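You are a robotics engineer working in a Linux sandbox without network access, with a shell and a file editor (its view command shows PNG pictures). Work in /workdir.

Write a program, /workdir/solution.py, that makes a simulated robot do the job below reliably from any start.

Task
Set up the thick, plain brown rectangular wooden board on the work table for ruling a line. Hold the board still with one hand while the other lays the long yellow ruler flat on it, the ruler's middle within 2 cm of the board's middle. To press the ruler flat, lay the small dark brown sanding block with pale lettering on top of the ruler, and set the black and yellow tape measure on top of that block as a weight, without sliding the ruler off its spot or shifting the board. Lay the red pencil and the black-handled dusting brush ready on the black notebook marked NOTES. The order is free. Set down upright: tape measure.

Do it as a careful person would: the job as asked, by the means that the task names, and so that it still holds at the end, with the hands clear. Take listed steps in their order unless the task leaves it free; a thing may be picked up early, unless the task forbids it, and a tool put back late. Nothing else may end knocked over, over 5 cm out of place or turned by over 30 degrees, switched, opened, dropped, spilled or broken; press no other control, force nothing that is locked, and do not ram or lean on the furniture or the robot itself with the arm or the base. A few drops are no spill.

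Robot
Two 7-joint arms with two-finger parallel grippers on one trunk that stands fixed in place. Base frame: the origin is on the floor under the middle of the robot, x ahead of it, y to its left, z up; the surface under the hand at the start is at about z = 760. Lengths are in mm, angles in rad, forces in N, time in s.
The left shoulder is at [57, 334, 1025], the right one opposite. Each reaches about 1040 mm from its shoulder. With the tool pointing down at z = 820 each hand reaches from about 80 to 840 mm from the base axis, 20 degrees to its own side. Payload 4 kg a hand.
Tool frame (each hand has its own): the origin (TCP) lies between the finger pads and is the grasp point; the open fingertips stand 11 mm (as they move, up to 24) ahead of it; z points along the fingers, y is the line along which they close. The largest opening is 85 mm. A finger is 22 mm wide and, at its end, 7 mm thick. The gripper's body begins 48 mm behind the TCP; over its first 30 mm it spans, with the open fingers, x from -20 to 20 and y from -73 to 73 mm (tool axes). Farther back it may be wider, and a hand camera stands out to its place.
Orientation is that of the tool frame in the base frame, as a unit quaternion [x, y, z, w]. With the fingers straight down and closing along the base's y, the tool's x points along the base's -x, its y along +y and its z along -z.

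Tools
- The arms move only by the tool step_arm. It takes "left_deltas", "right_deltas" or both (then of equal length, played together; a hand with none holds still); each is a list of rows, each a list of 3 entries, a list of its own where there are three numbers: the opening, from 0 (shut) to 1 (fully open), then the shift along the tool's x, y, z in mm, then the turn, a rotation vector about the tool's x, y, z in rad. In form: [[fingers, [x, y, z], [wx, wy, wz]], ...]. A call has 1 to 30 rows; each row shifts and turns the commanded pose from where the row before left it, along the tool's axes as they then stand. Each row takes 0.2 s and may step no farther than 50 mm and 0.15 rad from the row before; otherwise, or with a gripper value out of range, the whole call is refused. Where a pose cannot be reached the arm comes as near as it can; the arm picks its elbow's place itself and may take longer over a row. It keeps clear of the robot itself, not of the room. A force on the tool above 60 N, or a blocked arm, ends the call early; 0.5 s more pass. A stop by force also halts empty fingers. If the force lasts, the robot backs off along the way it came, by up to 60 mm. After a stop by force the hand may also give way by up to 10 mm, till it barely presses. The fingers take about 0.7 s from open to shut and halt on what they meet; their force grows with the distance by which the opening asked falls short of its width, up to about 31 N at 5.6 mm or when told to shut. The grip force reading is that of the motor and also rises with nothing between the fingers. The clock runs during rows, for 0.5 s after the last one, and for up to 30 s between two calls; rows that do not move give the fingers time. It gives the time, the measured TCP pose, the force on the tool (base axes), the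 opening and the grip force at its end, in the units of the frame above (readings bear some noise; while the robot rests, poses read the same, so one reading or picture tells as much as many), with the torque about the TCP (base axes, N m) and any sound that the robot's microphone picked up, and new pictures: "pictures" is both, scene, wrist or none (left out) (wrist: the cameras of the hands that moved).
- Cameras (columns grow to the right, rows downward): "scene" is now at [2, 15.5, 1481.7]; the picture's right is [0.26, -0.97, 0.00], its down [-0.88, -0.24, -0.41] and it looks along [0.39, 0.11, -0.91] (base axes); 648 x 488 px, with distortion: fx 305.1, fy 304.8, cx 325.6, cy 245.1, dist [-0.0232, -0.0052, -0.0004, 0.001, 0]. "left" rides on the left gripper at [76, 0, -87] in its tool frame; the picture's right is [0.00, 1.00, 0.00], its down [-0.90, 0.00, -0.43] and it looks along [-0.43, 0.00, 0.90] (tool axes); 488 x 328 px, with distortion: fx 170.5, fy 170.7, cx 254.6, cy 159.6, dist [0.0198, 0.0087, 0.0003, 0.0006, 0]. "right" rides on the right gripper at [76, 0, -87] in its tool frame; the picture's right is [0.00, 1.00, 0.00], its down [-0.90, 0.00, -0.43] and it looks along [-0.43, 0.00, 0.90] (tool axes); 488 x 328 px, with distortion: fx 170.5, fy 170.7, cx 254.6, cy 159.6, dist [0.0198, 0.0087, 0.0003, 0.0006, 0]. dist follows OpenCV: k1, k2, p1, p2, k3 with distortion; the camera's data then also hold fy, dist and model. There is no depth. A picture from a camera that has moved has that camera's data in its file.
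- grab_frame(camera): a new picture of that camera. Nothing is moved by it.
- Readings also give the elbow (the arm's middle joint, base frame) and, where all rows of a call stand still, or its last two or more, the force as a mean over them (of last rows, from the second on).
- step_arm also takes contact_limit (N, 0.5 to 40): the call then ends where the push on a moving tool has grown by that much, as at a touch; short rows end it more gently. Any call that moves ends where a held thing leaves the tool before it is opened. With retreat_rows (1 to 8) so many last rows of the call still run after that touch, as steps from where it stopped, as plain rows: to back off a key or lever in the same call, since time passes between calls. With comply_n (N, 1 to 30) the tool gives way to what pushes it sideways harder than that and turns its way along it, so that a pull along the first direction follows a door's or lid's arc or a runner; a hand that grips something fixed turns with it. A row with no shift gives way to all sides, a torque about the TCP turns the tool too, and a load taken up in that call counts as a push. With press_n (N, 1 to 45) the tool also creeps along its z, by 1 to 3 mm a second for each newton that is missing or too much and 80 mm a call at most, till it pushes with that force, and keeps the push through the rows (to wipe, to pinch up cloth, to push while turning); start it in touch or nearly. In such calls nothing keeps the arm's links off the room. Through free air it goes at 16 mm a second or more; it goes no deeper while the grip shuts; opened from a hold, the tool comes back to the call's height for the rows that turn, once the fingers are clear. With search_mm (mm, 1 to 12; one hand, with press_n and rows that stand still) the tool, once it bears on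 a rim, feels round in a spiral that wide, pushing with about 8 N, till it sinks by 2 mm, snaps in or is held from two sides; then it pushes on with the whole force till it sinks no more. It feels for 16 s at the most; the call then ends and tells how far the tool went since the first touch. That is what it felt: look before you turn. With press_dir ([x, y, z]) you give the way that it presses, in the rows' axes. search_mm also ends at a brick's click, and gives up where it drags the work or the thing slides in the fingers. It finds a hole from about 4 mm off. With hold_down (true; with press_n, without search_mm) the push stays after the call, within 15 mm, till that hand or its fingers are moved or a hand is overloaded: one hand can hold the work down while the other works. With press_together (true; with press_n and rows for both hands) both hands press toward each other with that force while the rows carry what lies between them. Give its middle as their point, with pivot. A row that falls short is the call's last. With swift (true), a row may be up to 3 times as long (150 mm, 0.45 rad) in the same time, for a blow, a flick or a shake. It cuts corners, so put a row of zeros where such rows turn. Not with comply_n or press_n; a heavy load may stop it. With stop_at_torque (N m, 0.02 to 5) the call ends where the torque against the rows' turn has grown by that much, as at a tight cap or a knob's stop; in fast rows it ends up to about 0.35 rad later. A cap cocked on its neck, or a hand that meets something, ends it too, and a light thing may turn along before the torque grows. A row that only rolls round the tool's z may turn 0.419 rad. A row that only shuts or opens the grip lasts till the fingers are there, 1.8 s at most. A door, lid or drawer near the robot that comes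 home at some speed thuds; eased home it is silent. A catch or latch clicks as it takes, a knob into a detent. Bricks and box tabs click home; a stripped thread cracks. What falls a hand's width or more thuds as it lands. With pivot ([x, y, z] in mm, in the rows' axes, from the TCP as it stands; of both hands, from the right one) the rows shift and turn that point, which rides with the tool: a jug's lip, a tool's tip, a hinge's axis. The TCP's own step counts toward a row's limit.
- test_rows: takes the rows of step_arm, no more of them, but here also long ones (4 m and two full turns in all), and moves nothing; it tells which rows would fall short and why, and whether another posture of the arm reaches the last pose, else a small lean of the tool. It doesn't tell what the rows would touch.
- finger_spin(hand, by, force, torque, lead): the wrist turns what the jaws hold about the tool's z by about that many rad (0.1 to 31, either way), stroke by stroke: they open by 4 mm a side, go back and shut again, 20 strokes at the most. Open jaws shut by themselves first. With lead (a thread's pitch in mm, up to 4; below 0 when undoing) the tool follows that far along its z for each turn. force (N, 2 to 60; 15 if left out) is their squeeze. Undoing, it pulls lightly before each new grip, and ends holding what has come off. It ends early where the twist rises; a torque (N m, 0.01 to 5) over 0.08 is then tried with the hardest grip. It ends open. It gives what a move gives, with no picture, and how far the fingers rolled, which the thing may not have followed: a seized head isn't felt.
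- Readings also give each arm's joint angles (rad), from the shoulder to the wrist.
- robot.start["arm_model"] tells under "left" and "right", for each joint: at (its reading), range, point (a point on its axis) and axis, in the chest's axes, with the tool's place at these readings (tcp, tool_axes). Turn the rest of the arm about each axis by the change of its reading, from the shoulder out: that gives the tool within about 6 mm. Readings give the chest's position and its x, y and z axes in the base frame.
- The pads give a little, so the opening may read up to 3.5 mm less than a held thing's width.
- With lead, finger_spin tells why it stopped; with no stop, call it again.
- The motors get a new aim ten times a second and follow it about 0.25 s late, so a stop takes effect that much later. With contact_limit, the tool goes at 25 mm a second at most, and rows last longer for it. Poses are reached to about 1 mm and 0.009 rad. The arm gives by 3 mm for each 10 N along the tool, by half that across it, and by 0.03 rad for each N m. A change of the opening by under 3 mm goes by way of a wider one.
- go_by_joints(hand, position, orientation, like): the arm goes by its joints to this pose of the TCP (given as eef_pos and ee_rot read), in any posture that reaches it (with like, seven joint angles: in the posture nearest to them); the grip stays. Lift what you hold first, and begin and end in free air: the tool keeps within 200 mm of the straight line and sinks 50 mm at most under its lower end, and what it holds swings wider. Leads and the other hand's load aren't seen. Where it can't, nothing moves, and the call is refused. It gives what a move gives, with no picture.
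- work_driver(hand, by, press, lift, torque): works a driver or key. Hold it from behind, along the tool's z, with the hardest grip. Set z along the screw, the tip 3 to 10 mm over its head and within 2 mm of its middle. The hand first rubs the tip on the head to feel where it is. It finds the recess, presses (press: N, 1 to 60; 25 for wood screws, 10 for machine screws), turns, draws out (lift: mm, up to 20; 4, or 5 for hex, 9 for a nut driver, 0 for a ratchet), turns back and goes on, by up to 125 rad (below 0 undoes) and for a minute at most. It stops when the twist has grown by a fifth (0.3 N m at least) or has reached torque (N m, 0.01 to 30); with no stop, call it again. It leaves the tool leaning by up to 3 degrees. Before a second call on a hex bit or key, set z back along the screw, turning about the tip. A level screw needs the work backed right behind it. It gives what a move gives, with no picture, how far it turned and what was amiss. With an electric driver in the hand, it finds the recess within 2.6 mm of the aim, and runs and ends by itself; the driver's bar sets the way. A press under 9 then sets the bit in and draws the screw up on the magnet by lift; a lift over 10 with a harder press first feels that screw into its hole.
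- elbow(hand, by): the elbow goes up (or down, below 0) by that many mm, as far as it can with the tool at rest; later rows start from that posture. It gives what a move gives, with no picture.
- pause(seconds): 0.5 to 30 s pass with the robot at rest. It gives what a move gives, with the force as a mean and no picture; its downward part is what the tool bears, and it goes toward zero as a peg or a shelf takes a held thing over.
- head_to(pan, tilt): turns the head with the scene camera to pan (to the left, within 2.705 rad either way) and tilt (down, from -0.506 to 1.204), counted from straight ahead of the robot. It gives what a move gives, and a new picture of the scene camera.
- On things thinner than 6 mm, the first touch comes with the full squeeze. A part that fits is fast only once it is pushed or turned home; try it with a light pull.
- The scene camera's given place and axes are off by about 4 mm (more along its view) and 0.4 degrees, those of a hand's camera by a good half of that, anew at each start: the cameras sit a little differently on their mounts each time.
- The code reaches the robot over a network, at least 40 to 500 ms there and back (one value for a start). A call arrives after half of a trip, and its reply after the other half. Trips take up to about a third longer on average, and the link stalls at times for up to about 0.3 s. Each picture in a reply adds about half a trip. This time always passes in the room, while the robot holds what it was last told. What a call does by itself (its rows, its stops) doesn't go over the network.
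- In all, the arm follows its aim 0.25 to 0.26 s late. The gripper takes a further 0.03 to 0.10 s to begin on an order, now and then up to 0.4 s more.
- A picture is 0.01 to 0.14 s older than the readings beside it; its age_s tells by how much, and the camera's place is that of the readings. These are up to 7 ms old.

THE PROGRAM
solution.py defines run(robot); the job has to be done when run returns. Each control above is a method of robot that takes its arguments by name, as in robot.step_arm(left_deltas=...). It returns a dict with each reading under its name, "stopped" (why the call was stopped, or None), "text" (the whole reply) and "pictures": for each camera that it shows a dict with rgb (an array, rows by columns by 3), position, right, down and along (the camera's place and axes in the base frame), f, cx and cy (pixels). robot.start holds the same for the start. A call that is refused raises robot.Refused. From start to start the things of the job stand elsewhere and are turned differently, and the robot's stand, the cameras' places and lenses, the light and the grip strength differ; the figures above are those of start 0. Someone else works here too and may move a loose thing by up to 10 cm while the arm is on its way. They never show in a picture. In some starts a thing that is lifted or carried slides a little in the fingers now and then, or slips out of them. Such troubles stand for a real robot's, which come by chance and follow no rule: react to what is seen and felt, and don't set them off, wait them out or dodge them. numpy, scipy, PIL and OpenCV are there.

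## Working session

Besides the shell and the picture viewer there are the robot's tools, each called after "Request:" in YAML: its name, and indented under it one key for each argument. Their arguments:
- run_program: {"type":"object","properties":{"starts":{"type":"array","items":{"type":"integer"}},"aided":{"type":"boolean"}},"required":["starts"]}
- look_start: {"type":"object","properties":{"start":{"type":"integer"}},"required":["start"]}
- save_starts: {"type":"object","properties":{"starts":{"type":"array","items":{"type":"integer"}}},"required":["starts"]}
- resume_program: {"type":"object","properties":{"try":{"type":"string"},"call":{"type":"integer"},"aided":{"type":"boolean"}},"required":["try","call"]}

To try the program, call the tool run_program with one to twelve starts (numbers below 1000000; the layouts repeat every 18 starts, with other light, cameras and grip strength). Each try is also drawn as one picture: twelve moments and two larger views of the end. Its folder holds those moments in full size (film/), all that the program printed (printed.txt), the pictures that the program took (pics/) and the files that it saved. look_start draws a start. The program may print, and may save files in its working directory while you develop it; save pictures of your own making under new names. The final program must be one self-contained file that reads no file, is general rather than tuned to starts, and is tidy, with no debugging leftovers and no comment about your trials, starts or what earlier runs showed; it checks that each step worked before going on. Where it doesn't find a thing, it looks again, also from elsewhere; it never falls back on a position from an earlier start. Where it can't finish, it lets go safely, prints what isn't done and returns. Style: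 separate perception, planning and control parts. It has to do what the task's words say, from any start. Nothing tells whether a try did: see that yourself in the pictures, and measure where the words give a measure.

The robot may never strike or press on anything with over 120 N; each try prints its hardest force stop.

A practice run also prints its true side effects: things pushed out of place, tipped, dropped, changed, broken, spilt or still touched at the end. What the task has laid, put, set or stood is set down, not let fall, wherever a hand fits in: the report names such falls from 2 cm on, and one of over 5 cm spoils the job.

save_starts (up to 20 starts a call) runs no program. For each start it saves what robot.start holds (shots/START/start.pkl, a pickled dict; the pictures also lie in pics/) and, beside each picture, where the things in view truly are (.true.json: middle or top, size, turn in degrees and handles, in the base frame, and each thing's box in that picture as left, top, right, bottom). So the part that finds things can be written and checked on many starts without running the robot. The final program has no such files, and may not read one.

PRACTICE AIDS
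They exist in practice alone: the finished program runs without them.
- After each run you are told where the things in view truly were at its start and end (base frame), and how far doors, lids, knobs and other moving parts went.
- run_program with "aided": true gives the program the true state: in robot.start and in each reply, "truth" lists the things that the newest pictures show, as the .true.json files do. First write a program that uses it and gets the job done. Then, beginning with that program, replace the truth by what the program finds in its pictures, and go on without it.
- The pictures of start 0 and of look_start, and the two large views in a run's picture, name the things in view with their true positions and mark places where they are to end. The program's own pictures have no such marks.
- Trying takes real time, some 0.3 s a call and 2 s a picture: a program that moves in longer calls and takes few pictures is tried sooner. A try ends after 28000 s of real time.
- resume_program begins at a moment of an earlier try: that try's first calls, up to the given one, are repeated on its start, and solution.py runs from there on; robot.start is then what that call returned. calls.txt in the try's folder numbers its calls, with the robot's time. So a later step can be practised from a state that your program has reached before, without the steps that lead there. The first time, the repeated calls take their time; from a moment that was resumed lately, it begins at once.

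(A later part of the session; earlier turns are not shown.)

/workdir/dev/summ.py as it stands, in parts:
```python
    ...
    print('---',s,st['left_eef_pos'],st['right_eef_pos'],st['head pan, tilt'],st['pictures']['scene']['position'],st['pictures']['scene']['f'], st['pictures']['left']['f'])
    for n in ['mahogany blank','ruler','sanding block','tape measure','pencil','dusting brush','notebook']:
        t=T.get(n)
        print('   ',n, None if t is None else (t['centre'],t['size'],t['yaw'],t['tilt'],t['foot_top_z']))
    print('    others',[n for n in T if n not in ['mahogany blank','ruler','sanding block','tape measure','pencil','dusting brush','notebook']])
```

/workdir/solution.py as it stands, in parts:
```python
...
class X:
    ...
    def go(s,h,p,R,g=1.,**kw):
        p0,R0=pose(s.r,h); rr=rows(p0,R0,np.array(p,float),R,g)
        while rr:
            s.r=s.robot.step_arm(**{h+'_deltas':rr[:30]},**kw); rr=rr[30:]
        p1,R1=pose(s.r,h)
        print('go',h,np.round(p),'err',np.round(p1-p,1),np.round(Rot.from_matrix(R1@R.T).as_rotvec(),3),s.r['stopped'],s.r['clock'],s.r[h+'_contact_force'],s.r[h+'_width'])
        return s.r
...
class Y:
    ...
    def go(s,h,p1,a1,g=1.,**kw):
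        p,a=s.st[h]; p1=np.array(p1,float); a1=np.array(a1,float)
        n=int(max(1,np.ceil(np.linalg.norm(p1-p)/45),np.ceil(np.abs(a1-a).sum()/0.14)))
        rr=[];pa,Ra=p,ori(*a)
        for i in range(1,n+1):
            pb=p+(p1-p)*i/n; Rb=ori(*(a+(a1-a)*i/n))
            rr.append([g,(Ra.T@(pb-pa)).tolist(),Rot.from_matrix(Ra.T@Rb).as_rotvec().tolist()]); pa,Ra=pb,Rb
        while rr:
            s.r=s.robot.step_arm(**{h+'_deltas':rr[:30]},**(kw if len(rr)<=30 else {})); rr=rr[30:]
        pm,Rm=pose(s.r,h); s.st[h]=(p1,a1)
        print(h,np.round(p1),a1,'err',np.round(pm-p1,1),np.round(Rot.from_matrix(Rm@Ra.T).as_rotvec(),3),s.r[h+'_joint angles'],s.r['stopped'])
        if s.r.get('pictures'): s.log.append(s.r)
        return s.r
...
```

View /workdir/view/a.png

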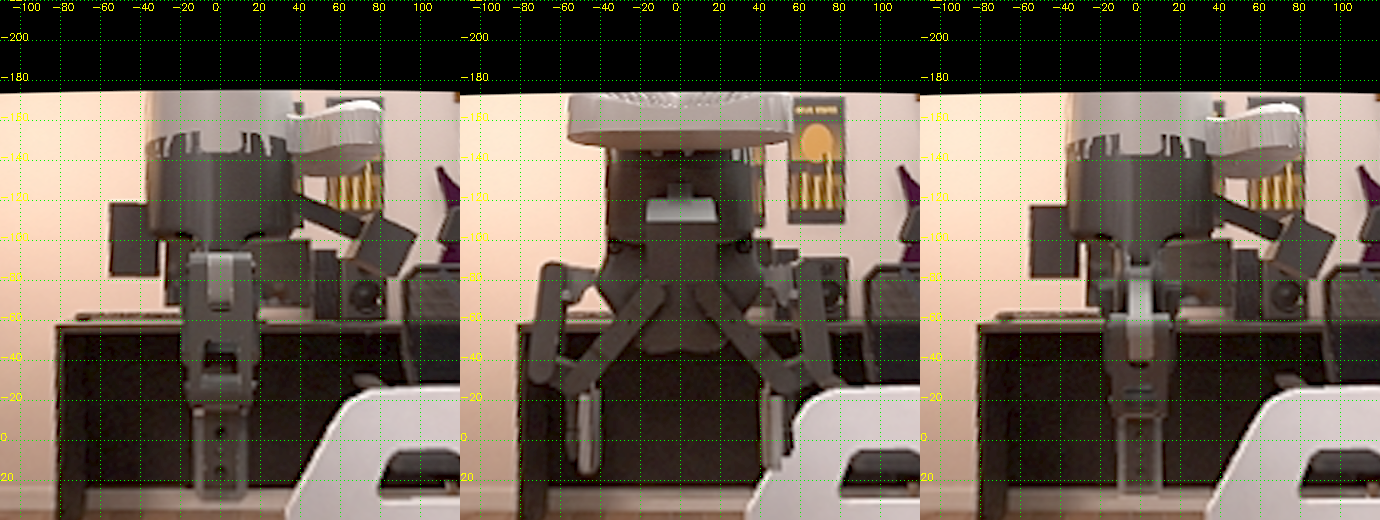

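```bash
cd /workdir; mkdir -p src; cat > src/p1_model.py <<'E'
"""Sets up a board for ruling a line, and lays a pencil and a brush on a notebook.

The parts are: the model of things and robot, perception, planning, control, and the job
that ties them together. Lengths are in mm, angles in rad, places in the base frame.
"""
from dataclasses import dataclass, replace
from itertools import product

import cv2
import numpy as np
from scipy.spatial.transform import Rotation

# ======================================================================================
# Model: the things of the job and the robot's body
# ======================================================================================

TABLE_Z = 760.0
HANDS = ("left", "right")
SIDE = {"left": 1.0, "right": -1.0}
OTHER = {"left": "right", "right": "left"}
FULL_OPENING = 85.0
HAND_LENGTH = 310.0             # from the wrist's centre to the TCP
UP = np.array([0.0, 0.0, 1.0])


@dataclass(frozen=True)
class Thing:
    """A thing of the job, with the size of the box around it."""
    name: str
    length: float
    width: float
    height: float


BOARD = Thing("board", 200, 120, 30)
NOTEBOOK = Thing("notebook", 210, 155, 13)
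RULER = Thing("ruler", 312, 34, 3)
BLOCK = Thing("sanding block", 110, 60, 13)
TAPE = Thing("tape measure", 72, 32, 67)
PENCIL = Thing("pencil", 172, 8, 8)
BRUSH = Thing("dusting brush", 155, 22, 24)
THINGS = (BOARD, NOTEBOOK, RULER, BLOCK, TAPE, PENCIL, BRUSH)


def direction(angle):
    """The level unit vector (or vectors) at this angle from the base's x."""
    return np.stack([np.cos(angle), np.sin(angle)], -1)


def wrap(angle, period=2 * np.pi):
    return (angle + period / 2) % period - period / 2


@dataclass(frozen=True, eq=False)
class Spot:
    """Where a thing lies: its middle, the way of its length, the height of its underside."""
    thing: Thing
    xy: np.ndarray
    yaw: float
    base: float = TABLE_Z

    @property
    def top(self):
        return self.base + self.thing.height

    @property
    def axes(self):
        return direction(np.array([self.yaw, self.yaw + np.pi / 2]))

    def to_base(self, local):
        return self.xy + np.asarray(local, float) @ self.axes

    def to_local(self, xy):
        return (np.asarray(xy, float) - self.xy) @ self.axes.T

    def outline(self, step=None):
        """The corners of the footprint or, with a step, points all round it."""
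        half = np.array([self.thing.length, self.thing.width]) / 2
        corners = half * np.array([[1, 1], [-1, 1], [-1, -1], [1, -1]])
        if step:
            corners = np.vstack([np.linspace(a, b, int(np.linalg.norm(b - a) / step) + 2)
                                 for a, b in zip(corners, np.roll(corners, -1, 0))])
        return self.to_base(corners)

    def level_distance(self, xy):
        """How far points lie outside the footprint (negative inside)."""
        over = np.abs(self.to_local(xy)) - np.array([self.thing.length, self.thing.width]) / 2
        return np.linalg.norm(np.maximum(over, 0), axis=-1) + np.minimum(over.max(-1), 0)

    def distance(self, points):
        """How far points in space lie from the thing, which counts as solid down to the table."""
        level, above = self.level_distance(points[..., :2]), points[..., 2] - self.top
        return (np.hypot(np.maximum(level, 0), np.maximum(above, 0))
                + np.minimum(np.maximum(level, above), 0))

    def shift_from(self, other):
        """The most that a point on the thing's axis lies away from its place at another spot."""
        turn = abs(wrap(self.yaw - other.yaw, np.pi))
        return np.linalg.norm(self.xy - other.xy) + turn * min(self.thing.length / 2, 60)


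# An aim is a pose of a hand: x, y, z of the TCP, heading, tilt, roll. With no tilt and roll
# the fingers point down and the tool's -x points along the heading. A tilt turns the tool
# about the line along which the fingers close; below zero it lifts the camera's side.

def tool_axes(aim):
    """The tool's rotation matrix at an aim, or the matrices at an array of aims."""
    aim = np.asarray(aim, float)
    angles = (aim[..., [3, 5, 4]] * [1, 1, -1]).reshape(-1, 3)
    matrices = Rotation.from_euler("ZXY", angles).as_matrix() * [-1, 1, -1]
    return matrices.reshape(aim.shape[:-1] + (3, 3))


def shifted(aim, shift):
    return np.asarray(aim, float) + np.concatenate([shift, np.zeros(3)])


def tip_length(opening):
    """How far the fingertips stand ahead of the TCP at an opening."""
    return np.interp(opening, [0, 12, 25, 38, 51, 68, 85], [24.2, 24.3, 24, 22.9, 20.6, 16.6, 10.9])


def hand_spheres(opening):
    """The hand as spheres (x, y, z, radius) in the tool frame; the first twelve are the pads."""
    tip, half = tip_length(opening), opening / 2
    pairs = list(product((-1, 1), repeat=2))
    spheres = [(7 * i, j * (half + r), tip - back, r)
               for back, r in ((4, 4), (17, 5), (30, 6)) for i, j in pairs]
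    spheres += [(7 * i, j * (half + 16), tip - 46, 14) for i, j in pairs]
    spheres += [(5 * i, j * (half / 2 + 40), -72, 15) for i, j in pairs]
    spheres += [(0, 0, -68, 24), (0, 0, -112, 40), (0, 0, -160, 41),         # palm
                (82, 0, -98, 23), (-45, 0, -100, 22),                        # camera, back box
                (60, -25, -152, 26), (60, 25, -152, 26),                     # sensor bar
                (0, 0, -210, 44), (0, 0, -260, 48), (0, 0, -HAND_LENGTH, 55)]
    return np.array(spheres, float)


def place_spheres(aim, spheres):
    """The centres of tool-frame spheres in the base frame, at an aim or an array of aims."""
    aim = np.asarray(aim, float)
    return aim[..., None, :3] + spheres[:, :3] @ np.swapaxes(tool_axes(aim), -1, -2)


class Arm:
    """What one arm can reach, judged by the wrist's place relative to the shoulder."""
    NEAREST, FARTHEST = 256.0, 721.0
    TWIST_LIMIT = 2.55          # of the last joint, with room for the elbow's own choice

    def __init__(self, hand, start):
        self.hand, self.side = hand, SIDE[hand]
        points = np.array(start["arm_model"][hand]["point"], float)
        chest, axes = np.array(start["chest position"]), np.array(start["chest axes"])
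        self.shoulder = chest + np.array([*points[0, :2], points[1, 2]]) @ axes

    def to_wrist(self, aim):
        aim = np.asarray(aim, float)
        return aim[..., :3] - HAND_LENGTH * tool_axes(aim)[..., 2] - self.shoulder

    def azimuth(self, aim):
        wrist = self.to_wrist(aim)
        return np.arctan2(wrist[..., 1], wrist[..., 0])

    def twist(self, aim):
        """About the angle of the last joint at an aim, with the elbow up."""
        return wrap(np.pi - self.side * (np.asarray(aim)[..., 3] - self.azimuth(aim)))

    def unwound(self, aim, twist=0.0):
        """The same pose, with the full turns in its heading that put the last joint near twist."""
        aim = np.array(aim, float)
        wanted = self.azimuth(aim) + self.side * (np.pi - twist)
        aim[..., 3] = wanted + wrap(aim[..., 3] - wanted)
        return aim

    def within_reach(self, aim):
        """The aim, moved level toward or away from the shoulder if it is out of reach."""
        wrist = self.to_wrist(aim)
        radius = np.linalg.norm(wrist[:2])
        least = np.sqrt(max(self.NEAREST ** 2 - wrist[2] ** 2, 150.0 ** 2))
        most = np.sqrt(self.FARTHEST ** 2 - wrist[2] ** 2)
        return shifted(aim, [*(wrist[:2] * (np.clip(radius, least, most) / radius - 1)), 0])

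    def strain(self, aim):
        """A cost for being near the arm's limits; infinite beyond them."""
        stretch, twist = np.linalg.norm(self.to_wrist(aim), axis=-1), np.abs(self.twist(aim))
        room = np.minimum(stretch - self.NEAREST, self.FARTHEST - stretch)
        cost = np.maximum(0, 1 - room / 25) * 0.4 + 0.1 * twist + np.maximum(0, twist - 1.9)
        return np.where((room < 0) | (twist > self.TWIST_LIMIT), np.inf, cost)
E
cat > src/p3_planning.py <<'E'


# ======================================================================================
# Planning: grasps, places, the hold on the board, and paths
# ======================================================================================

TRAVEL_HEIGHT = 150.0           # above the table; clears the tallest things on it
COLUMN = Thing("arm's column", 110, 110, 400)
PAD_HALF_WIDTH = 11.0


@dataclass(frozen=True)
class Style:
    """How a thing may be gripped."""
    width: float                # between the pads, when held
    opening: float              # on the way down
    tips: float                 # height of the fingertips above its underside
    pinch: float                # height at which the pads meet it
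    offsets: tuple              # places along its length
    most_tilt: float
    round: bool = False         # may be gripped at any angle about its length


STYLES = {
    RULER: Style(34, 52, 0.1, 2, (0, -25, 25, -50, 50), 0.65),
    BLOCK: Style(60, 79, 1.5, 7, (0, -15, 15, -30, 30), 0.9),
    TAPE: Style(32, 58, 20, 34, (0,), 0.9),
    PENCIL: Style(8, 26, 0.4, 4, (0, -20, 20, -40, 40, -60, 60), 0.8),
    BRUSH: Style(20, 40, 2.0, 12, (0, -15, 15, -30, 30, -45, 45), 0.95, round=True),
}


@dataclass(frozen=True)
class Grasp:
    """How a hand holds a thing: its turn against the thing's length, its lean, its offset."""
    hand: str
    thing: Thing
    turn: float
    tilt: float
    roll: float
    along: float
    across: float = 0.0

    def aim(self, spot):
        """The hand's aim while the held thing is at this spot."""
        style = STYLES[self.thing]
        aim = np.array([0, 0, 0, spot.yaw + self.turn, self.tilt, self.roll])
        x, _, z = tool_axes(aim).T
        aim[2] = spot.base + style.tips + self.tip_depth(style.width)
        ahead = (aim[2] - spot.base - style.pinch) / -z[2]
        ahead = min(ahead, tip_length(style.width) - 2)
        aside = (spot.base + style.pinch - aim[2] - ahead * z[2]) / x[2] if abs(x[2]) > 0.05 else 0
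        pinch = ahead * z + np.clip(aside, -8, 8) * x
        aim[:2] = spot.to_base([self.along, self.across]) - pinch[:2]
        return aim

    def tip_depth(self, opening):
        """How far the fingers' lowest corner is below the TCP at an opening."""
        x, y, z = np.abs(tool_axes([0, 0, 0, 0, self.tilt, self.roll])[2])
        return tip_length(opening) * z + PAD_HALF_WIDTH * x + (opening / 2 + 7) * y

    def spot(self, aim):
        """Where the held thing is while the hand is at this aim."""
        at_origin = Spot(self.thing, np.zeros(2), aim[3] - self.turn, 0.0)
        shift = aim[:3] - self.aim(at_origin)[:3]
        return replace(at_origin, xy=shift[:2], base=shift[2])


class Planner:
    """Chooses grasps and places by cost: little lean, far from limits, clear of other things."""

    def __init__(self, arms, spots):
        self.arms, self.spots = arms, spots
        self.columns = [Spot(COLUMN, arm.shoulder[:2], 0.0) for arm in arms.values()]

    def obstacles(self, *leave_out):
        return self.columns + [s for t, s in self.spots.items() if t not in leave_out]

    def aim_costs(self, hand, aims, opening, obstacles):
        """The cost of each aim: the arm's strain, and the hand's nearness to things."""
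        aims = np.asarray(aims, float)
        costs = self.arms[hand].strain(aims)
        able = np.isfinite(costs)
        if able.any():
            spheres = hand_spheres(opening)
            centres = place_spheres(aims[able], spheres)
            gaps = np.min([spot.distance(centres) for spot in obstacles], 0) - spheres[:, 3]
            body_height = (centres[:, 12:, 2] - spheres[12:, 3]).min(1) - TABLE_Z
            costs[able] += (np.maximum(0, 10 - gaps.min(1)) ** 2 / 25
                            + np.maximum(0, 28 - body_height) ** 2 / 100)
        return costs

    def grasp_options(self, spot, hands=HANDS):
        """The feasible grasps of a thing with their costs, cheapest first."""
        style, options = STYLES[spot.thing], []
        tilts = [t for t in np.arange(-12, 7) * 0.08 if abs(t) <= style.most_tilt]
        rolls = (0, -0.15, 0.15, -0.3, 0.3) if style.round else (0,)
        for hand in hands:
            grasps = [Grasp(hand, spot.thing, *values)
                      for values in product((0, np.pi), tilts, rolls, style.offsets)]
            costs = self.aim_costs(hand, [g.aim(spot) for g in grasps], style.opening,
                                   self.obstacles(spot.thing))
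            options += [(cost + 1.5 * abs(g.tilt) + 5 * abs(g.roll) + abs(g.along) / 40, g)
                        for cost, g in zip(costs, grasps) if np.isfinite(cost)]
        return sorted(options, key=lambda option: option[0])

    def place_options(self, grasp, targets):
        """The feasible ones of the (cost, spot) targets for a held thing, cheapest first."""
        below = [t for t, s in self.spots.items() if s.top <= targets[0][1].base + 1]
        costs = self.aim_costs(grasp.hand, [grasp.aim(spot) for _, spot in targets],
                               STYLES[grasp.thing].opening, self.obstacles(grasp.thing, *below))
        options = [(cost + extra, spot) for cost, (extra, spot) in zip(costs, targets)
                   if np.isfinite(cost)]
        return sorted(options, key=lambda option: option[0])

    def transfers(self, spot, targets, hands=HANDS, count=6):
        """The best (cost, grasp, target) for taking a thing to one of the targets."""
        best = []
        for pick_cost, grasp in self.grasp_options(spot, hands):
            if len(best) >= count and pick_cost > best[count - 1][0]:
                break
            for place_cost, target in self.place_options(grasp, targets)[:1]:
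                best.append((pick_cost + place_cost, grasp, target))
                best.sort(key=lambda option: option[0])
        return best[:count]

    def crowding(self, spot, room, *leave_out):
        """A cost for a thing lying nearer than room to others that stand higher than its base."""
        outline = spot.outline(step=10)
        gaps = [other.level_distance(outline).min() for other in self.obstacles(spot.thing, *leave_out)
                if other.top > spot.base + 1]
        gap = min(gaps, default=np.inf)
        return 3 * max(0, 1 - gap / room) ** 2 + (50 if gap < 6 else 0)

    def notebook_targets(self, thing):
        """Spots on the notebook that leave room for a second thing beside this one."""
        notebook, targets = self.spots[NOTEBOOK], []
        for turn, across in product(np.arange(24) * np.pi / 12, (-45, -27, 0, 27, 45)):
            yaw = notebook.yaw + turn
            spot = Spot(thing, notebook.xy + across * direction(yaw + np.pi / 2), yaw, notebook.top)
            overhang = max(0, notebook.level_distance(spot.outline()).max() + 8)
            cost = (overhang / 6 + abs(wrap(turn, np.pi)) / 2 + abs(abs(across) - 27) / 25
                    + self.crowding(spot, 35))
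            targets.append((cost, spot))
        return targets

    def ruler_targets(self):
        """Spots on the board's middle, lengthwise if the ends stay clear of other things."""
        board, targets = self.spots[BOARD], []
        for turn in np.arange(36) * np.pi / 18:
            spot = Spot(RULER, board.xy, board.yaw + turn, board.top)
            targets.append((1.5 * abs(wrap(turn, np.pi)) + self.crowding(spot, 60, BLOCK), spot))
        return targets

    def stack_targets(self, thing, xy, below):
        """Spots at a point on top of another thing, best in line with it."""
        return [(1.5 * abs(wrap(turn, np.pi)), Spot(thing, xy, below.yaw + turn, below.top))
                for turn in np.arange(24) * np.pi / 12]

    def hold_options(self, grasp, target, table):
        """The (cost, aim) at which the free hand can press on the board while the ruler is laid."""
        board, hand = self.spots[BOARD], OTHER[grasp.hand]
        points = board.to_base(list(product((-80, -55, -28, 0, 28, 55, 80), (-43, -22, 0, 22, 43))))
        points = points[(target.level_distance(points) > 22) & table.contains(points, 20)]
        leans = [(0, 0)] + [pair for a in (-0.6, -0.45, -0.3, 0.3, 0.45, 0.6)
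                            for pair in ((a, 0), (0, a))]
        aims = np.array([[*xy, board.top, heading, *lean] for xy, heading, lean
                         in product(points, np.arange(12) * np.pi / 6, leans)]).reshape(-1, 6)
        if not len(aims):
            return []
        axes = tool_axes(aims)
        aims[:, :3] -= tip_length(0) * axes[:, :, 2]
        aims[:, 2] += PAD_HALF_WIDTH * np.abs(axes[:, 2, 0]) + 7 * np.abs(axes[:, 2, 1])
        ruler_path = replace(target, base=target.base + TRAVEL_HEIGHT)
        costs = self.aim_costs(hand, aims, 0, self.obstacles(BOARD, RULER) + [ruler_path])
        aims, costs = aims[costs < 6], costs[costs < 6]
        own, laying = hand_spheres(0)[8:], hand_spheres(STYLES[RULER].opening)[8:]
        centres, gaps = place_spheres(aims, own), np.full(len(aims), np.inf)
        for height in (0, 50, 100, TRAVEL_HEIGHT):
            others = place_spheres(shifted(grasp.aim(target), height * UP), laying)
            between = np.linalg.norm(centres[:, :, None] - others, axis=-1)
            gaps = np.minimum(gaps, (between - own[:, 3:] - laying[:, 3]).min((1, 2), initial=np.inf))
        crossed = self.arms[hand].side * (aims[:, 1] - HAND_LENGTH * tool_axes(aims)[:, 1, 2] - target.xy[1])
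        costs += (np.maximum(0, 55 - gaps) ** 2 / 300 + np.abs(aims[:, 4]) + 1.3 * np.abs(aims[:, 5])
                  + np.maximum(0, 60 - crossed) / 50)
        order = [i for i in np.argsort(costs) if gaps[i] > 15]
        return [(costs[i], aims[i]) for i in order[:20]]

    def overlook(self, hand, aim, base, aside=0.0):
        """An aim above another from which the hand's camera sees that place and its surroundings."""
        x, _, z = tool_axes(aim).T
        level = np.array([*x[:2], 0]) / np.linalg.norm(x[:2])
        rise = max(TABLE_Z + TRAVEL_HEIGHT - base, 110)
        return self.arms[hand].within_reach(shifted(aim, z * rise / z[2] - aside * level))

    def rest_aim(self, hand):
        """Where a hand waits, clear of the work and of the head's view of it."""
        arm = self.arms[hand]
        azimuth = arm.side * 1.0
        return arm.unwound([*(arm.shoulder[:2] + 330 * direction(azimuth)), TABLE_Z + 290,
                            azimuth + np.pi, 0, 0])

    def route(self, hand, start, goal, height, swing=0.0):
        """Waypoints from one aim to another: up to a height, across and down, all within reach.

        The hand turns only up there, and at least swing away from the arms' columns."""
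        arm = self.arms[hand]
        goal = arm.unwound(goal)

        def free(aim):
            for column in self.columns:
                away = aim[:2] - column.xy
                gap = np.linalg.norm(away)
                aim = shifted(aim, [*(away * max(0, swing - gap) / gap), 0])
            return aim

        ends = [shifted(aim, max(0, height - aim[2]) * UP) for aim in (start, goal)]
        turns = abs(goal[3] - start[3]) > 0.3
        across = [free(aim) if turns else aim for aim in np.linspace(*ends, 9)]
        waypoints = [start]
        for aim in [ends[0], *across, ends[1]]:
            waypoints.append(arm.within_reach(aim))
        return waypoints[1:] + [goal]
E
cat > src/p4_control.py <<'E'


# ======================================================================================
# Control: moving the hands, feeling for contact, taking pictures
# ======================================================================================

FAST, CAREFUL = (46.0, 0.14), (30.0, 0.09)       # the most a row shifts and turns
MOST_ROWS = 30


class Rig:
    """The robot's controls, with the latest readings and what each hand was last told."""

    def __init__(self, robot):
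        self.robot, self.reading = robot, robot.start
        self.arms = {hand: Arm(hand, robot.start) for hand in HANDS}
        self.aims = {hand: self.measured(hand) for hand in HANDS}
        self.openings = {hand: FULL_OPENING for hand in HANDS}

    def call(self, control, **arguments):
        reply = getattr(self.robot, control)(**arguments)
        self.reading = {**self.reading, **reply}
        return reply

    def measured(self, hand):
        axes = Rotation.from_quat(self.reading[f"{hand}_ee_rot"]).as_matrix()
        heading, roll, tilt = Rotation.from_matrix(axes * [-1, 1, -1]).as_euler("ZXY")
        aim = [*self.reading[f"{hand}_eef_pos"], heading, -tilt, roll]
        return self.arms[hand].unwound(aim, self.reading[f"{hand}_joint angles"][6])

    def width(self, hand):
        return self.reading[f"{hand}_width"]

    def rows(self, hand, aims):
        """The rows that take the commanded pose through these aims."""
        aims = np.array([self.aims[hand], *aims])
        axes = tool_axes(aims)
        grip = float(np.clip(self.openings[hand] / FULL_OPENING, 0, 1))
        return [[grip, (axes[i].T @ (aims[i + 1, :3] - aims[i, :3])).tolist(),
                 Rotation.from_matrix(axes[i].T @ axes[i + 1]).as_rotvec().tolist()]
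                for i in range(len(aims) - 1)]

    def steps(self, hand, waypoints, pace):
        """Aims along the waypoints, one for each row, that start and end gently."""
        points = np.array([self.aims[hand], *waypoints])
        legs = np.diff(points, axis=0)
        lengths = np.maximum(np.linalg.norm(legs[:, :3], axis=1) / pace[0],
                             np.abs(legs[:, 3:]).sum(1) / pace[1])
        marks = np.concatenate([[0], np.cumsum(lengths + 1e-9)])
        speeds = np.ones(int(np.ceil(marks[-1])) + (marks[-1] > 1))
        speeds[[0, -1]] = 0.5 if len(speeds) > 1 else 1
        at = np.cumsum(speeds) / speeds.sum() * marks[-1]
        return list(np.stack([np.interp(at, marks, column) for column in points.T], 1))

    def can_follow(self, hand, waypoints):
        """Whether the arm gets through these waypoints from where it is."""
        aims = self.steps(hand, waypoints, FAST)
        aims = aims[::-1][::len(aims) // MOST_ROWS + 1][::-1]
        try:
            reply = self.robot.test_rows(**{f"{hand}_deltas": self.rows(hand, aims)})
        except self.robot.Refused:
            return False
        return f"{hand} hand would fall short" not in reply

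    def play(self, hand, aims, **options):
        """Plays one row for each aim. Tells whether the hand got to the last one."""
        for first in range(0, len(aims), MOST_ROWS):
            part = aims[first:first + MOST_ROWS]
            reply = self.call("step_arm", **{f"{hand}_deltas": self.rows(hand, part)}, **options)
            self.aims[hand] = np.array(part[-1])
            measured = self.measured(hand)
            turn = Rotation.from_matrix(tool_axes(measured).T @ tool_axes(part[-1])).magnitude()
            if reply["stopped"] or np.linalg.norm(measured[:3] - part[-1][:3]) > 7 or turn > 0.04:
                self.aims[hand] = measured
                return False
        return True

    def follow(self, hand, waypoints, pace=FAST, **options):
        return self.play(hand, self.steps(hand, waypoints, pace), **options)

    def trimmed(self, hand, aim):
        """The aim to command so that the hand, as it now deviates, gets to this one."""
        aim = self.arms[hand].unwound(aim, self.reading[f"{hand}_joint angles"][6])
        return aim + np.clip(self.aims[hand] - self.measured(hand), [-3] * 3 + [-0.02] * 3, [3] * 3 + [0.02] * 3)

    def feel_down(self, hand, aim, margin=6.0):
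        """Goes to an aim and on below it until the hand touches.

        Gives how far above the aim the touch came, or None if there was none."""
        near = shifted(aim, margin * UP)
        if self.follow(hand, [near], (5.0, 0.03), contact_limit=5):
            near = self.trimmed(hand, near)
            creep = [shifted(near, -depth * UP) for depth in np.arange(0, 2 * margin + 6)]
            if self.play(hand, creep, contact_limit=3):
                return None
        return self.measured(hand)[2] - aim[2]

    def set_fingers(self, hand, opening):
        self.openings[hand] = opening
        self.play(hand, [self.aims[hand]])
        return self.width(hand)

    def press_down(self, hand, force):
        """Presses straight down and keeps pressing. Gives the force that the hand bears."""
        down = tool_axes(self.aims[hand]).T @ -UP
        self.call("step_arm", **{f"{hand}_deltas": self.rows(hand, [self.aims[hand]] * 8)},
                  press_n=force, press_dir=down.tolist(), hold_down=True)
        self.aims[hand] = self.measured(hand)
        return self.bearing(hand)

    def bearing(self, hand):
        return self.call("pause", seconds=0.5)[f"{hand}_mean force"][2]

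    def picture(self, camera):
        return self.call("grab_frame", camera=camera)["pictures"][camera]

    def turn_head(self, pan, tilt):
        return self.call("head_to", pan=pan, tilt=tilt)["pictures"]["scene"]
E
cat > src/t5_job.py <<'E'

import pickle, time
NAMES={'mahogany blank':BOARD,'notebook':NOTEBOOK,'ruler':RULER,'sanding block':BLOCK,'tape measure':TAPE,'pencil':PENCIL,'dusting brush':BRUSH}
def truth_spots(truth):
    out={}
    for t in truth:
        if t['name'] in NAMES:
            th=NAMES[t['name']]
            yaw=np.radians(t['yaw'])+(np.pi/2 if th in (BLOCK,NOTEBOOK) else 0)
            out[th]=Spot(th,np.array(t['centre'][:2]),yaw,t['foot_top_z'][0] if t['foot_top_z'][0]>762 else 760.)
    return out
class Table:
    def contains(self,p,m): return p[:,0]>200+m
class Job:
    def __init__(s,robot):
        s.rig=Rig(robot); s.spots={}; s.pl=Planner(s.rig.arms,s.spots); s.log=[]; s.held={}
        s.log.append(('start',None,robot.start,None))
    def say(s,*a): print(f"[{s.rig.reading['clock']:.1f}]",*a,flush=True)
    def look(s,cam,tag,thing,head=None):
        pic=s.rig.turn_head(*head) if head else s.rig.picture(cam)
        r=dict(s.rig.reading); r['pictures']={cam:pic}
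        s.log.append((tag,thing and thing.name,r,{h:(g.thing.name,g.spot(s.rig.measured(h)).__dict__|{'thing':None}) for h,g in s.held.items()}))
        for th,sp in truth_spots(r['truth']).items():
            old=s.spots.get(th)
            if old is not None and th not in [g.thing for g in s.held.values()] and sp.shift_from(old)>5: s.say('   MOVED',th.name,old.xy.round(),sp.xy.round(),round(np.degrees(wrap(sp.yaw-old.yaw))),'at',tag,thing and thing.name)
            s.spots[th]=sp
        for h,g in s.held.items():
            for t in r['truth']:
                if NAMES.get(t['name'])==g.thing:
                    e=g.spot(s.rig.measured(h)); s.say('   inhand',t['name'],e.to_local(t['centre'][:2]).round(1),round(t['centre'][2]-e.base-g.thing.height/2,1),'tilt',t['tilt'],'w',s.rig.width(h))
    def go(s,hand,goal,pace=FAST,swing=0,height=TABLE_Z+TRAVEL_HEIGHT+24):
        way=s.pl.route(hand,s.rig.aims[hand],goal,height,swing)
        can=s.rig.can_follow(hand,way)
        ok=s.rig.follow(hand,way,pace)
        if not (ok and can): s.say('GO',hand,can,ok,np.round(goal,2),s.rig.reading['stopped'],s.rig.reading[hand+'_joint angles'],s.rig.measured(hand).round(2))
        return ok
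    def rest(s,hand):
        if np.abs(s.rig.aims[hand]-s.pl.rest_aim(hand)).max()>1:
            s.rig.openings[hand]=85; s.go(hand,s.pl.rest_aim(hand))
    def pick(s,thing,targets):
        rig=s.rig; style=STYLES[thing]
        for attempt in range(5):
            spot=s.spots[thing]; t0=time.process_time()
            opts=s.pl.transfers(spot,targets())
            cost,g,target=opts[0]; hand=g.hand
            s.say('pick',thing.name,round(cost,2),hand,np.round([g.turn,g.tilt,g.roll,g.along],2),'plan s',round(time.process_time()-t0,1))
            s.rest(OTHER[hand])
            rig.openings[hand]=85
            aim=rig.arms[hand].unwound(g.aim(spot))
            if not s.go(hand,s.pl.overlook(hand,aim,spot.base)): continue
            s.look(hand,'hover',thing)
            if s.spots[thing].shift_from(spot)>8: continue
            low=rig.arms[hand].within_reach(shifted(aim,(thing.height-style.tips+28)*UP))
            rig.openings[hand]=style.opening
            rig.follow(hand,[low]); s.look(hand,'low',thing)
            if s.spots[thing].shift_from(spot)>8: continue
            rise=g.tip_depth(style.width)-g.tip_depth(style.opening)
            if thing is TAPE:
                ok=rig.follow(hand,[aim],(5,0.03),contact_limit=5)
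            else:
                t=rig.feel_down(hand,shifted(aim,-(style.tips+rise)*UP))
                s.say('touch',t,(rig.measured(hand)-aim).round(3),rig.reading[hand+'_joint angles'])
                rig.play(hand,[shifted(rig.aims[hand],(style.tips+rise)*UP)])
            w=rig.set_fingers(hand,0)
            s.say('width',w,(rig.measured(hand)-aim).round(3),rig.reading[hand+'_contact_force'],rig.reading[hand+'_grasp_force'])
            s.held[hand]=g
            s.look(hand,'grip',thing)
            ok=rig.follow(hand,[shifted(aim,10*UP),low,s.pl.overlook(hand,aim,spot.base)],CAREFUL)
            s.say('lifted',ok,rig.width(hand),rig.reading['stopped'])
            s.look(hand,'lift',thing)
            if ok and abs(rig.width(hand)-style.width)<5: return g
            del s.held[hand]; rig.set_fingers(hand,85); s.look('scene','lost',thing)
    def put(s,g,targets,hold=False):
        rig=s.rig; hand=g.hand; style=STYLES[g.thing]; other=OTHER[hand]
        if hold:
            best=None
            for c,t in s.pl.place_options(g,targets())[:8]:
                for hc,ha in s.pl.hold_options(g,t,Table())[:1]:
                    if best is None or c+hc<best[0]: best=(c+hc,t,ha)
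            _,t,ha=best; ha=rig.arms[other].unwound(ha)
            s.say('hold',round(_,2),ha.round(2),'ruler turn',np.degrees(wrap(t.yaw-s.spots[BOARD].yaw)).round())
            s.go(other,s.pl.overlook(other,ha,790)); s.look(other,'holdlook',BOARD)
            rig.openings[other]=0
            rig.follow(other,[rig.arms[other].within_reach(shifted(ha,30*UP))])
            s.say('hold touch',rig.feel_down(other,ha)); s.say('press',rig.press_down(other,10))
            targets=lambda:[(0,t)]
        for attempt in range(4):
            cost,target=s.pl.place_options(g,targets())[0]
            aim=rig.arms[hand].unwound(g.aim(target))
            s.say('put',g.thing.name,round(cost,2),aim.round(2))
            over=s.pl.overlook(hand,aim,target.base,aside=45) if not hold else rig.arms[hand].within_reach(shifted(aim,120*UP))
            if not s.go(hand,over,CAREFUL,swing=g.thing.length/2+100):
                if rig.width(hand)<style.width-5:
                    s.say('LOST',rig.reading['stopped']); del s.held[hand]; rig.set_fingers(hand,85); s.look('scene','lost',g.thing); s.look(hand,'lost',g.thing)
                    if hold: rig.follow(other,[shifted(rig.aims[other],60*UP)])
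                    return False
                continue
            s.look(hand,'over',g.thing)
            if hold: s.look('scene','over',g.thing); s.look(other,'over',g.thing)
            if s.pl.place_options(g,targets())[0][1].shift_from(target)<6: break
        rig.follow(hand,[rig.arms[hand].within_reach(shifted(aim,40*UP)),shifted(aim,22*UP)],CAREFUL); s.look(hand,'near',g.thing)
        t=rig.feel_down(hand,aim)
        s.say('down',t,rig.reading['stopped'][:60] if rig.reading['stopped'] else None,(rig.measured(hand)-aim).round(3),rig.reading[hand+'_joint angles'])
        rig.set_fingers(hand,min(style.opening,style.width+16)); del s.held[hand]
        s.spots[g.thing]=target
        rig.follow(hand,[shifted(aim,10*UP),rig.arms[hand].within_reach(shifted(aim,(g.thing.height-style.tips+28)*UP))],CAREFUL)
        rig.openings[hand]=85
        rig.follow(hand,[s.pl.overlook(hand,aim,target.base) if not hold else rig.arms[hand].within_reach(shifted(aim,130*UP))]); s.look(hand,'placed',g.thing)
        s.say('placed err',target.to_local(s.spots[g.thing].xy).round(1),s.spots[g.thing].base-target.base)
        if hold:
            s.say('still',rig.bearing(other)); s.rest(hand)
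            rig.follow(other,[shifted(rig.aims[other],30*UP)],CAREFUL)
        return True
    def do(s):
        for h in HANDS: s.rest(h)
        s.look('scene','survey',None,head=(0.15,0.95))
        pl=s.pl; sp=s.spots
        for thing,targets in ((PENCIL,lambda:pl.notebook_targets(PENCIL)),(BRUSH,lambda:pl.notebook_targets(BRUSH)),(RULER,pl.ruler_targets),
                (BLOCK,lambda:pl.stack_targets(BLOCK,sp[RULER].xy,sp[RULER])),(TAPE,lambda:pl.stack_targets(TAPE,sp[BLOCK].xy,sp[BLOCK]))):
            for k in range(3):
                g=s.pick(thing,targets)
                if g and s.put(g,targets,thing is RULER): break
        for h in HANDS: s.rest(h)
        s.look('scene','final',None)
def run(robot):
    job=Job(robot)
    try: job.do()
    finally: pickle.dump(job.log,open('log.pkl','wb'))
E
cat src/p1_model.py src/p3_planning.py src/p4_control.py src/t5_job.py > solution.py
cat > dev/plantest.py <<'E'
import sys,pickle,json,time; sys.path.insert(0,'/workdir')
from solution import *
for k in range(18):
    st=pickle.load(open(f'/workdir/shots/{k}/start.pkl','rb'))
    tr=[t for c in ['scene','left','right'] for t in json.load(open(f'/workdir/shots/{k}/pics/000_{c}.true.json'))['things']]
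    sp=truth_spots(tr); arms={h:Arm(h,st) for h in HANDS}; pl=Planner(arms,sp)
    out=[];t0=time.time()
    for thing,targets in ((PENCIL,lambda:pl.notebook_targets(PENCIL)),(BRUSH,lambda:pl.notebook_targets(BRUSH)),(RULER,pl.ruler_targets),
                (BLOCK,lambda:pl.stack_targets(BLOCK,sp[RULER].xy,sp[RULER])),(TAPE,lambda:pl.stack_targets(TAPE,sp[BLOCK].xy,sp[BLOCK]))):
        o=pl.transfers(sp[thing],targets())
        if not o: out.append(f'{thing.name} NONE'); continue
        c,g,t=o[0]
        ref={PENCIL:NOTEBOOK,BRUSH:NOTEBOOK,RULER:BOARD,BLOCK:RULER,TAPE:BLOCK}[thing]
        e=''
        if thing is RULER:
            h=pl.hold_options(g,t,Table()); e=' hold '+(f'{h[0][0]:.1f} {h[0][1][4:]}' if h else 'NONE')
        out.append(f'{thing.name[:4]} {c:.1f} {g.hand[0]} t{g.tilt:.2f} r{g.roll} a{g.along} {np.degrees(wrap(t.yaw-sp[ref].yaw,np.pi)):.0f}{e}')
        sp[thing]=t
    print(k,' | '.join(out),f'{time.time()-t0:.1f}s')
E
python3 dev/plantest.py
```

```text
0 penc 0.1 l t0.00 r0 a0 0 | dust 0.1 l t0.00 r0 a0 0 | rule 0.7 l t0.16 r0 a0 10 hold 2.0 [0.  0.6] | sand 0.3 r t-0.16 r0 a0 0 | tape 0.2 l t0.00 r0 a0 0 0.5s
1 penc 0.1 r t0.00 r0 a0 0 | dust 0.5 l t-0.24 r0 a0 0 | rule 0.2 l t0.00 r0 a0 0 hold 3.8 [0.6 0. ] | sand 0.9 r t-0.48 r0 a0 0 | tape 0.2 l t0.00 r0 a0 0 0.6s
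2 penc 0.0 r t0.00 r0 a0 0 | dust 0.2 l t0.00 r0 a0 0 | rule 1.1 l t0.00 r0 a0 30 hold 2.7 [0.6 0. ] | sand 0.3 r t-0.08 r0 a0 0 | tape 0.1 l t0.00 r0 a0 0 1.0s
3 penc 0.1 r t0.00 r0 a0 0 | dust 0.1 l t0.00 r0 a0 0 | rule 0.5 r t-0.24 r0 a0 0 hold 1.7 [0.  0.6] | sand 0.3 r t-0.08 r0 a0 0 | tape 0.3 r t0.00 r0 a0 -0 0.7s
4 penc 0.1 l t0.00 r0 a0 0 | dust 0.0 l t0.00 r0 a0 0 | rule 0.2 l t0.00 r0 a0 0 hold 3.7 [ 0.  -0.6] | sand 0.4 r t-0.16 r0 a0 0 | tape 0.1 l t0.00 r0 a0 0 0.5s
5 penc 0.2 r t0.00 r0 a0 0 | dust 0.1 l t0.00 r0 a0 0 | rule 0.6 l t0.32 r0 a0 0 hold 0.8 [ 0.   -0.45] | sand 0.6 r t-0.24 r0 a0 0 | tape 0.2 l t0.00 r0 a0 0 0.5s
6 penc 0.1 r t0.00 r0 a0 0 | dust 0.1 l t0.00 r0 a0 0 | rule 0.2 l t0.00 r0 a0 0 hold 2.2 [ 0.  -0.6] | sand 0.3 r t-0.08 r0 a0 0 | tape 0.1 l t0.00 r0 a0 0 0.6s
7 penc 0.1 r t0.00 r0 a0 0 | dust 0.1 l t0.00 r0 a0 0 | rule 0.5 r t-0.24 r0 a0 0 hold 1.7 [0.  0.6] | sand 0.3 r t-0.08 r0 a0 0 | tape 0.1 l t0.00 r0 a0 0 0.6s
8 penc 1.6 l t0.00 r0 a60 0 | dust 5.5 l t-0.80 r-0.3 a-45 0 | rule 0.9 l t-0.48 r0 a0 0 hold 0.8 [0.6 0. ] | sand 1.8 r t-0.48 r0 a0 30 | tape 0.0 l t0.00 r0 a0 0 0.7s
9 penc 0.7 r t0.00 r0 a20 0 | dust 0.1 l t0.00 r0 a0 0 | rule 0.3 l t0.08 r0 a0 0 hold 3.8 [ 0.  -0.6] | sand 0.4 r t-0.08 r0 a0 0 | tape 0.1 l t0.00 r0 a0 0 0.8s
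10 penc 0.1 l t0.00 r0 a0 0 | dust 0.4 l t-0.24 r0 a0 0 | rule 0.2 r t-0.08 r0 a0 0 hold 3.0 [0.  0.6] | sand 0.8 r t-0.48 r0 a0 0 | tape 0.2 l t0.00 r0 a0 0 0.7s
11 penc 0.0 l t0.00 r0 a0 0 | dust 0.0 l t0.00 r0 a0 0 | rule 0.2 l t0.00 r0 a0 0 hold 3.2 [ 0.  -0.6] | sand 0.4 r t-0.16 r0 a0 0 | tape 0.2 r t0.00 r0 a0 0 0.7s
12 penc 0.1 r t0.00 r0 a0 0 | dust 0.2 l t-0.08 r0 a0 0 | rule 0.1 r t0.00 r0 a0 0 hold 3.5 [0.  0.6] | sand 0.7 r t-0.40 r0 a0 0 | tape 0.3 l t0.00 r0 a0 0 0.8s
13 penc 0.1 l t0.00 r0 a0 0 | dust 0.3 l t-0.08 r0 a0 0 | rule 0.2 l t0.00 r0 a0 0 hold 1.5 [0.  0.6] | sand 0.8 r t-0.40 r0 a0 0 | tape 0.1 l t0.00 r0 a0 0 0.8s
14 penc 0.1 l t0.00 r0 a0 0 | dust 0.0 l t0.00 r0 a0 0 | rule 0.9 l t0.00 r0 a0 30 hold 2.4 [0.6 0. ] | sand 0.6 r t-0.24 r0 a0 0 | tape 0.1 l t0.00 r0 a0 0 1.0s
15 penc 0.1 r t0.00 r0 a0 0 | dust 0.3 l t-0.08 r0 a0 0 | rule 0.3 l t0.00 r0 a0 0 hold 1.5 [0.  0.6] | sand 0.9 r t-0.40 r0 a0 0 | tape 0.0 l t0.00 r0 a0 0 0.8s
16 penc 1.7 r t0.00 r0 a60 0 | dust 0.1 l t0.00 r0 a0 0 | rule 1.3 r t-0.08 r0 a0 -40 hold 4.2 [0.6 0. ] | sand 0.5 r t-0.24 r0 a0 0 | tape 0.1 r t0.00 r0 a0 -0 1.1s
17 penc 0.1 r t0.00 r0 a0 0 | dust 0.1 l t0.00 r0 a0 0 | rule 0.5 l t0.16 r0 a0 0 hold 4.0 [ 0.  -0.6] | sand 0.2 r t-0.08 r0 a0 0 | tape 0.3 l t0.00 r0 a0 0 1.0s
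```

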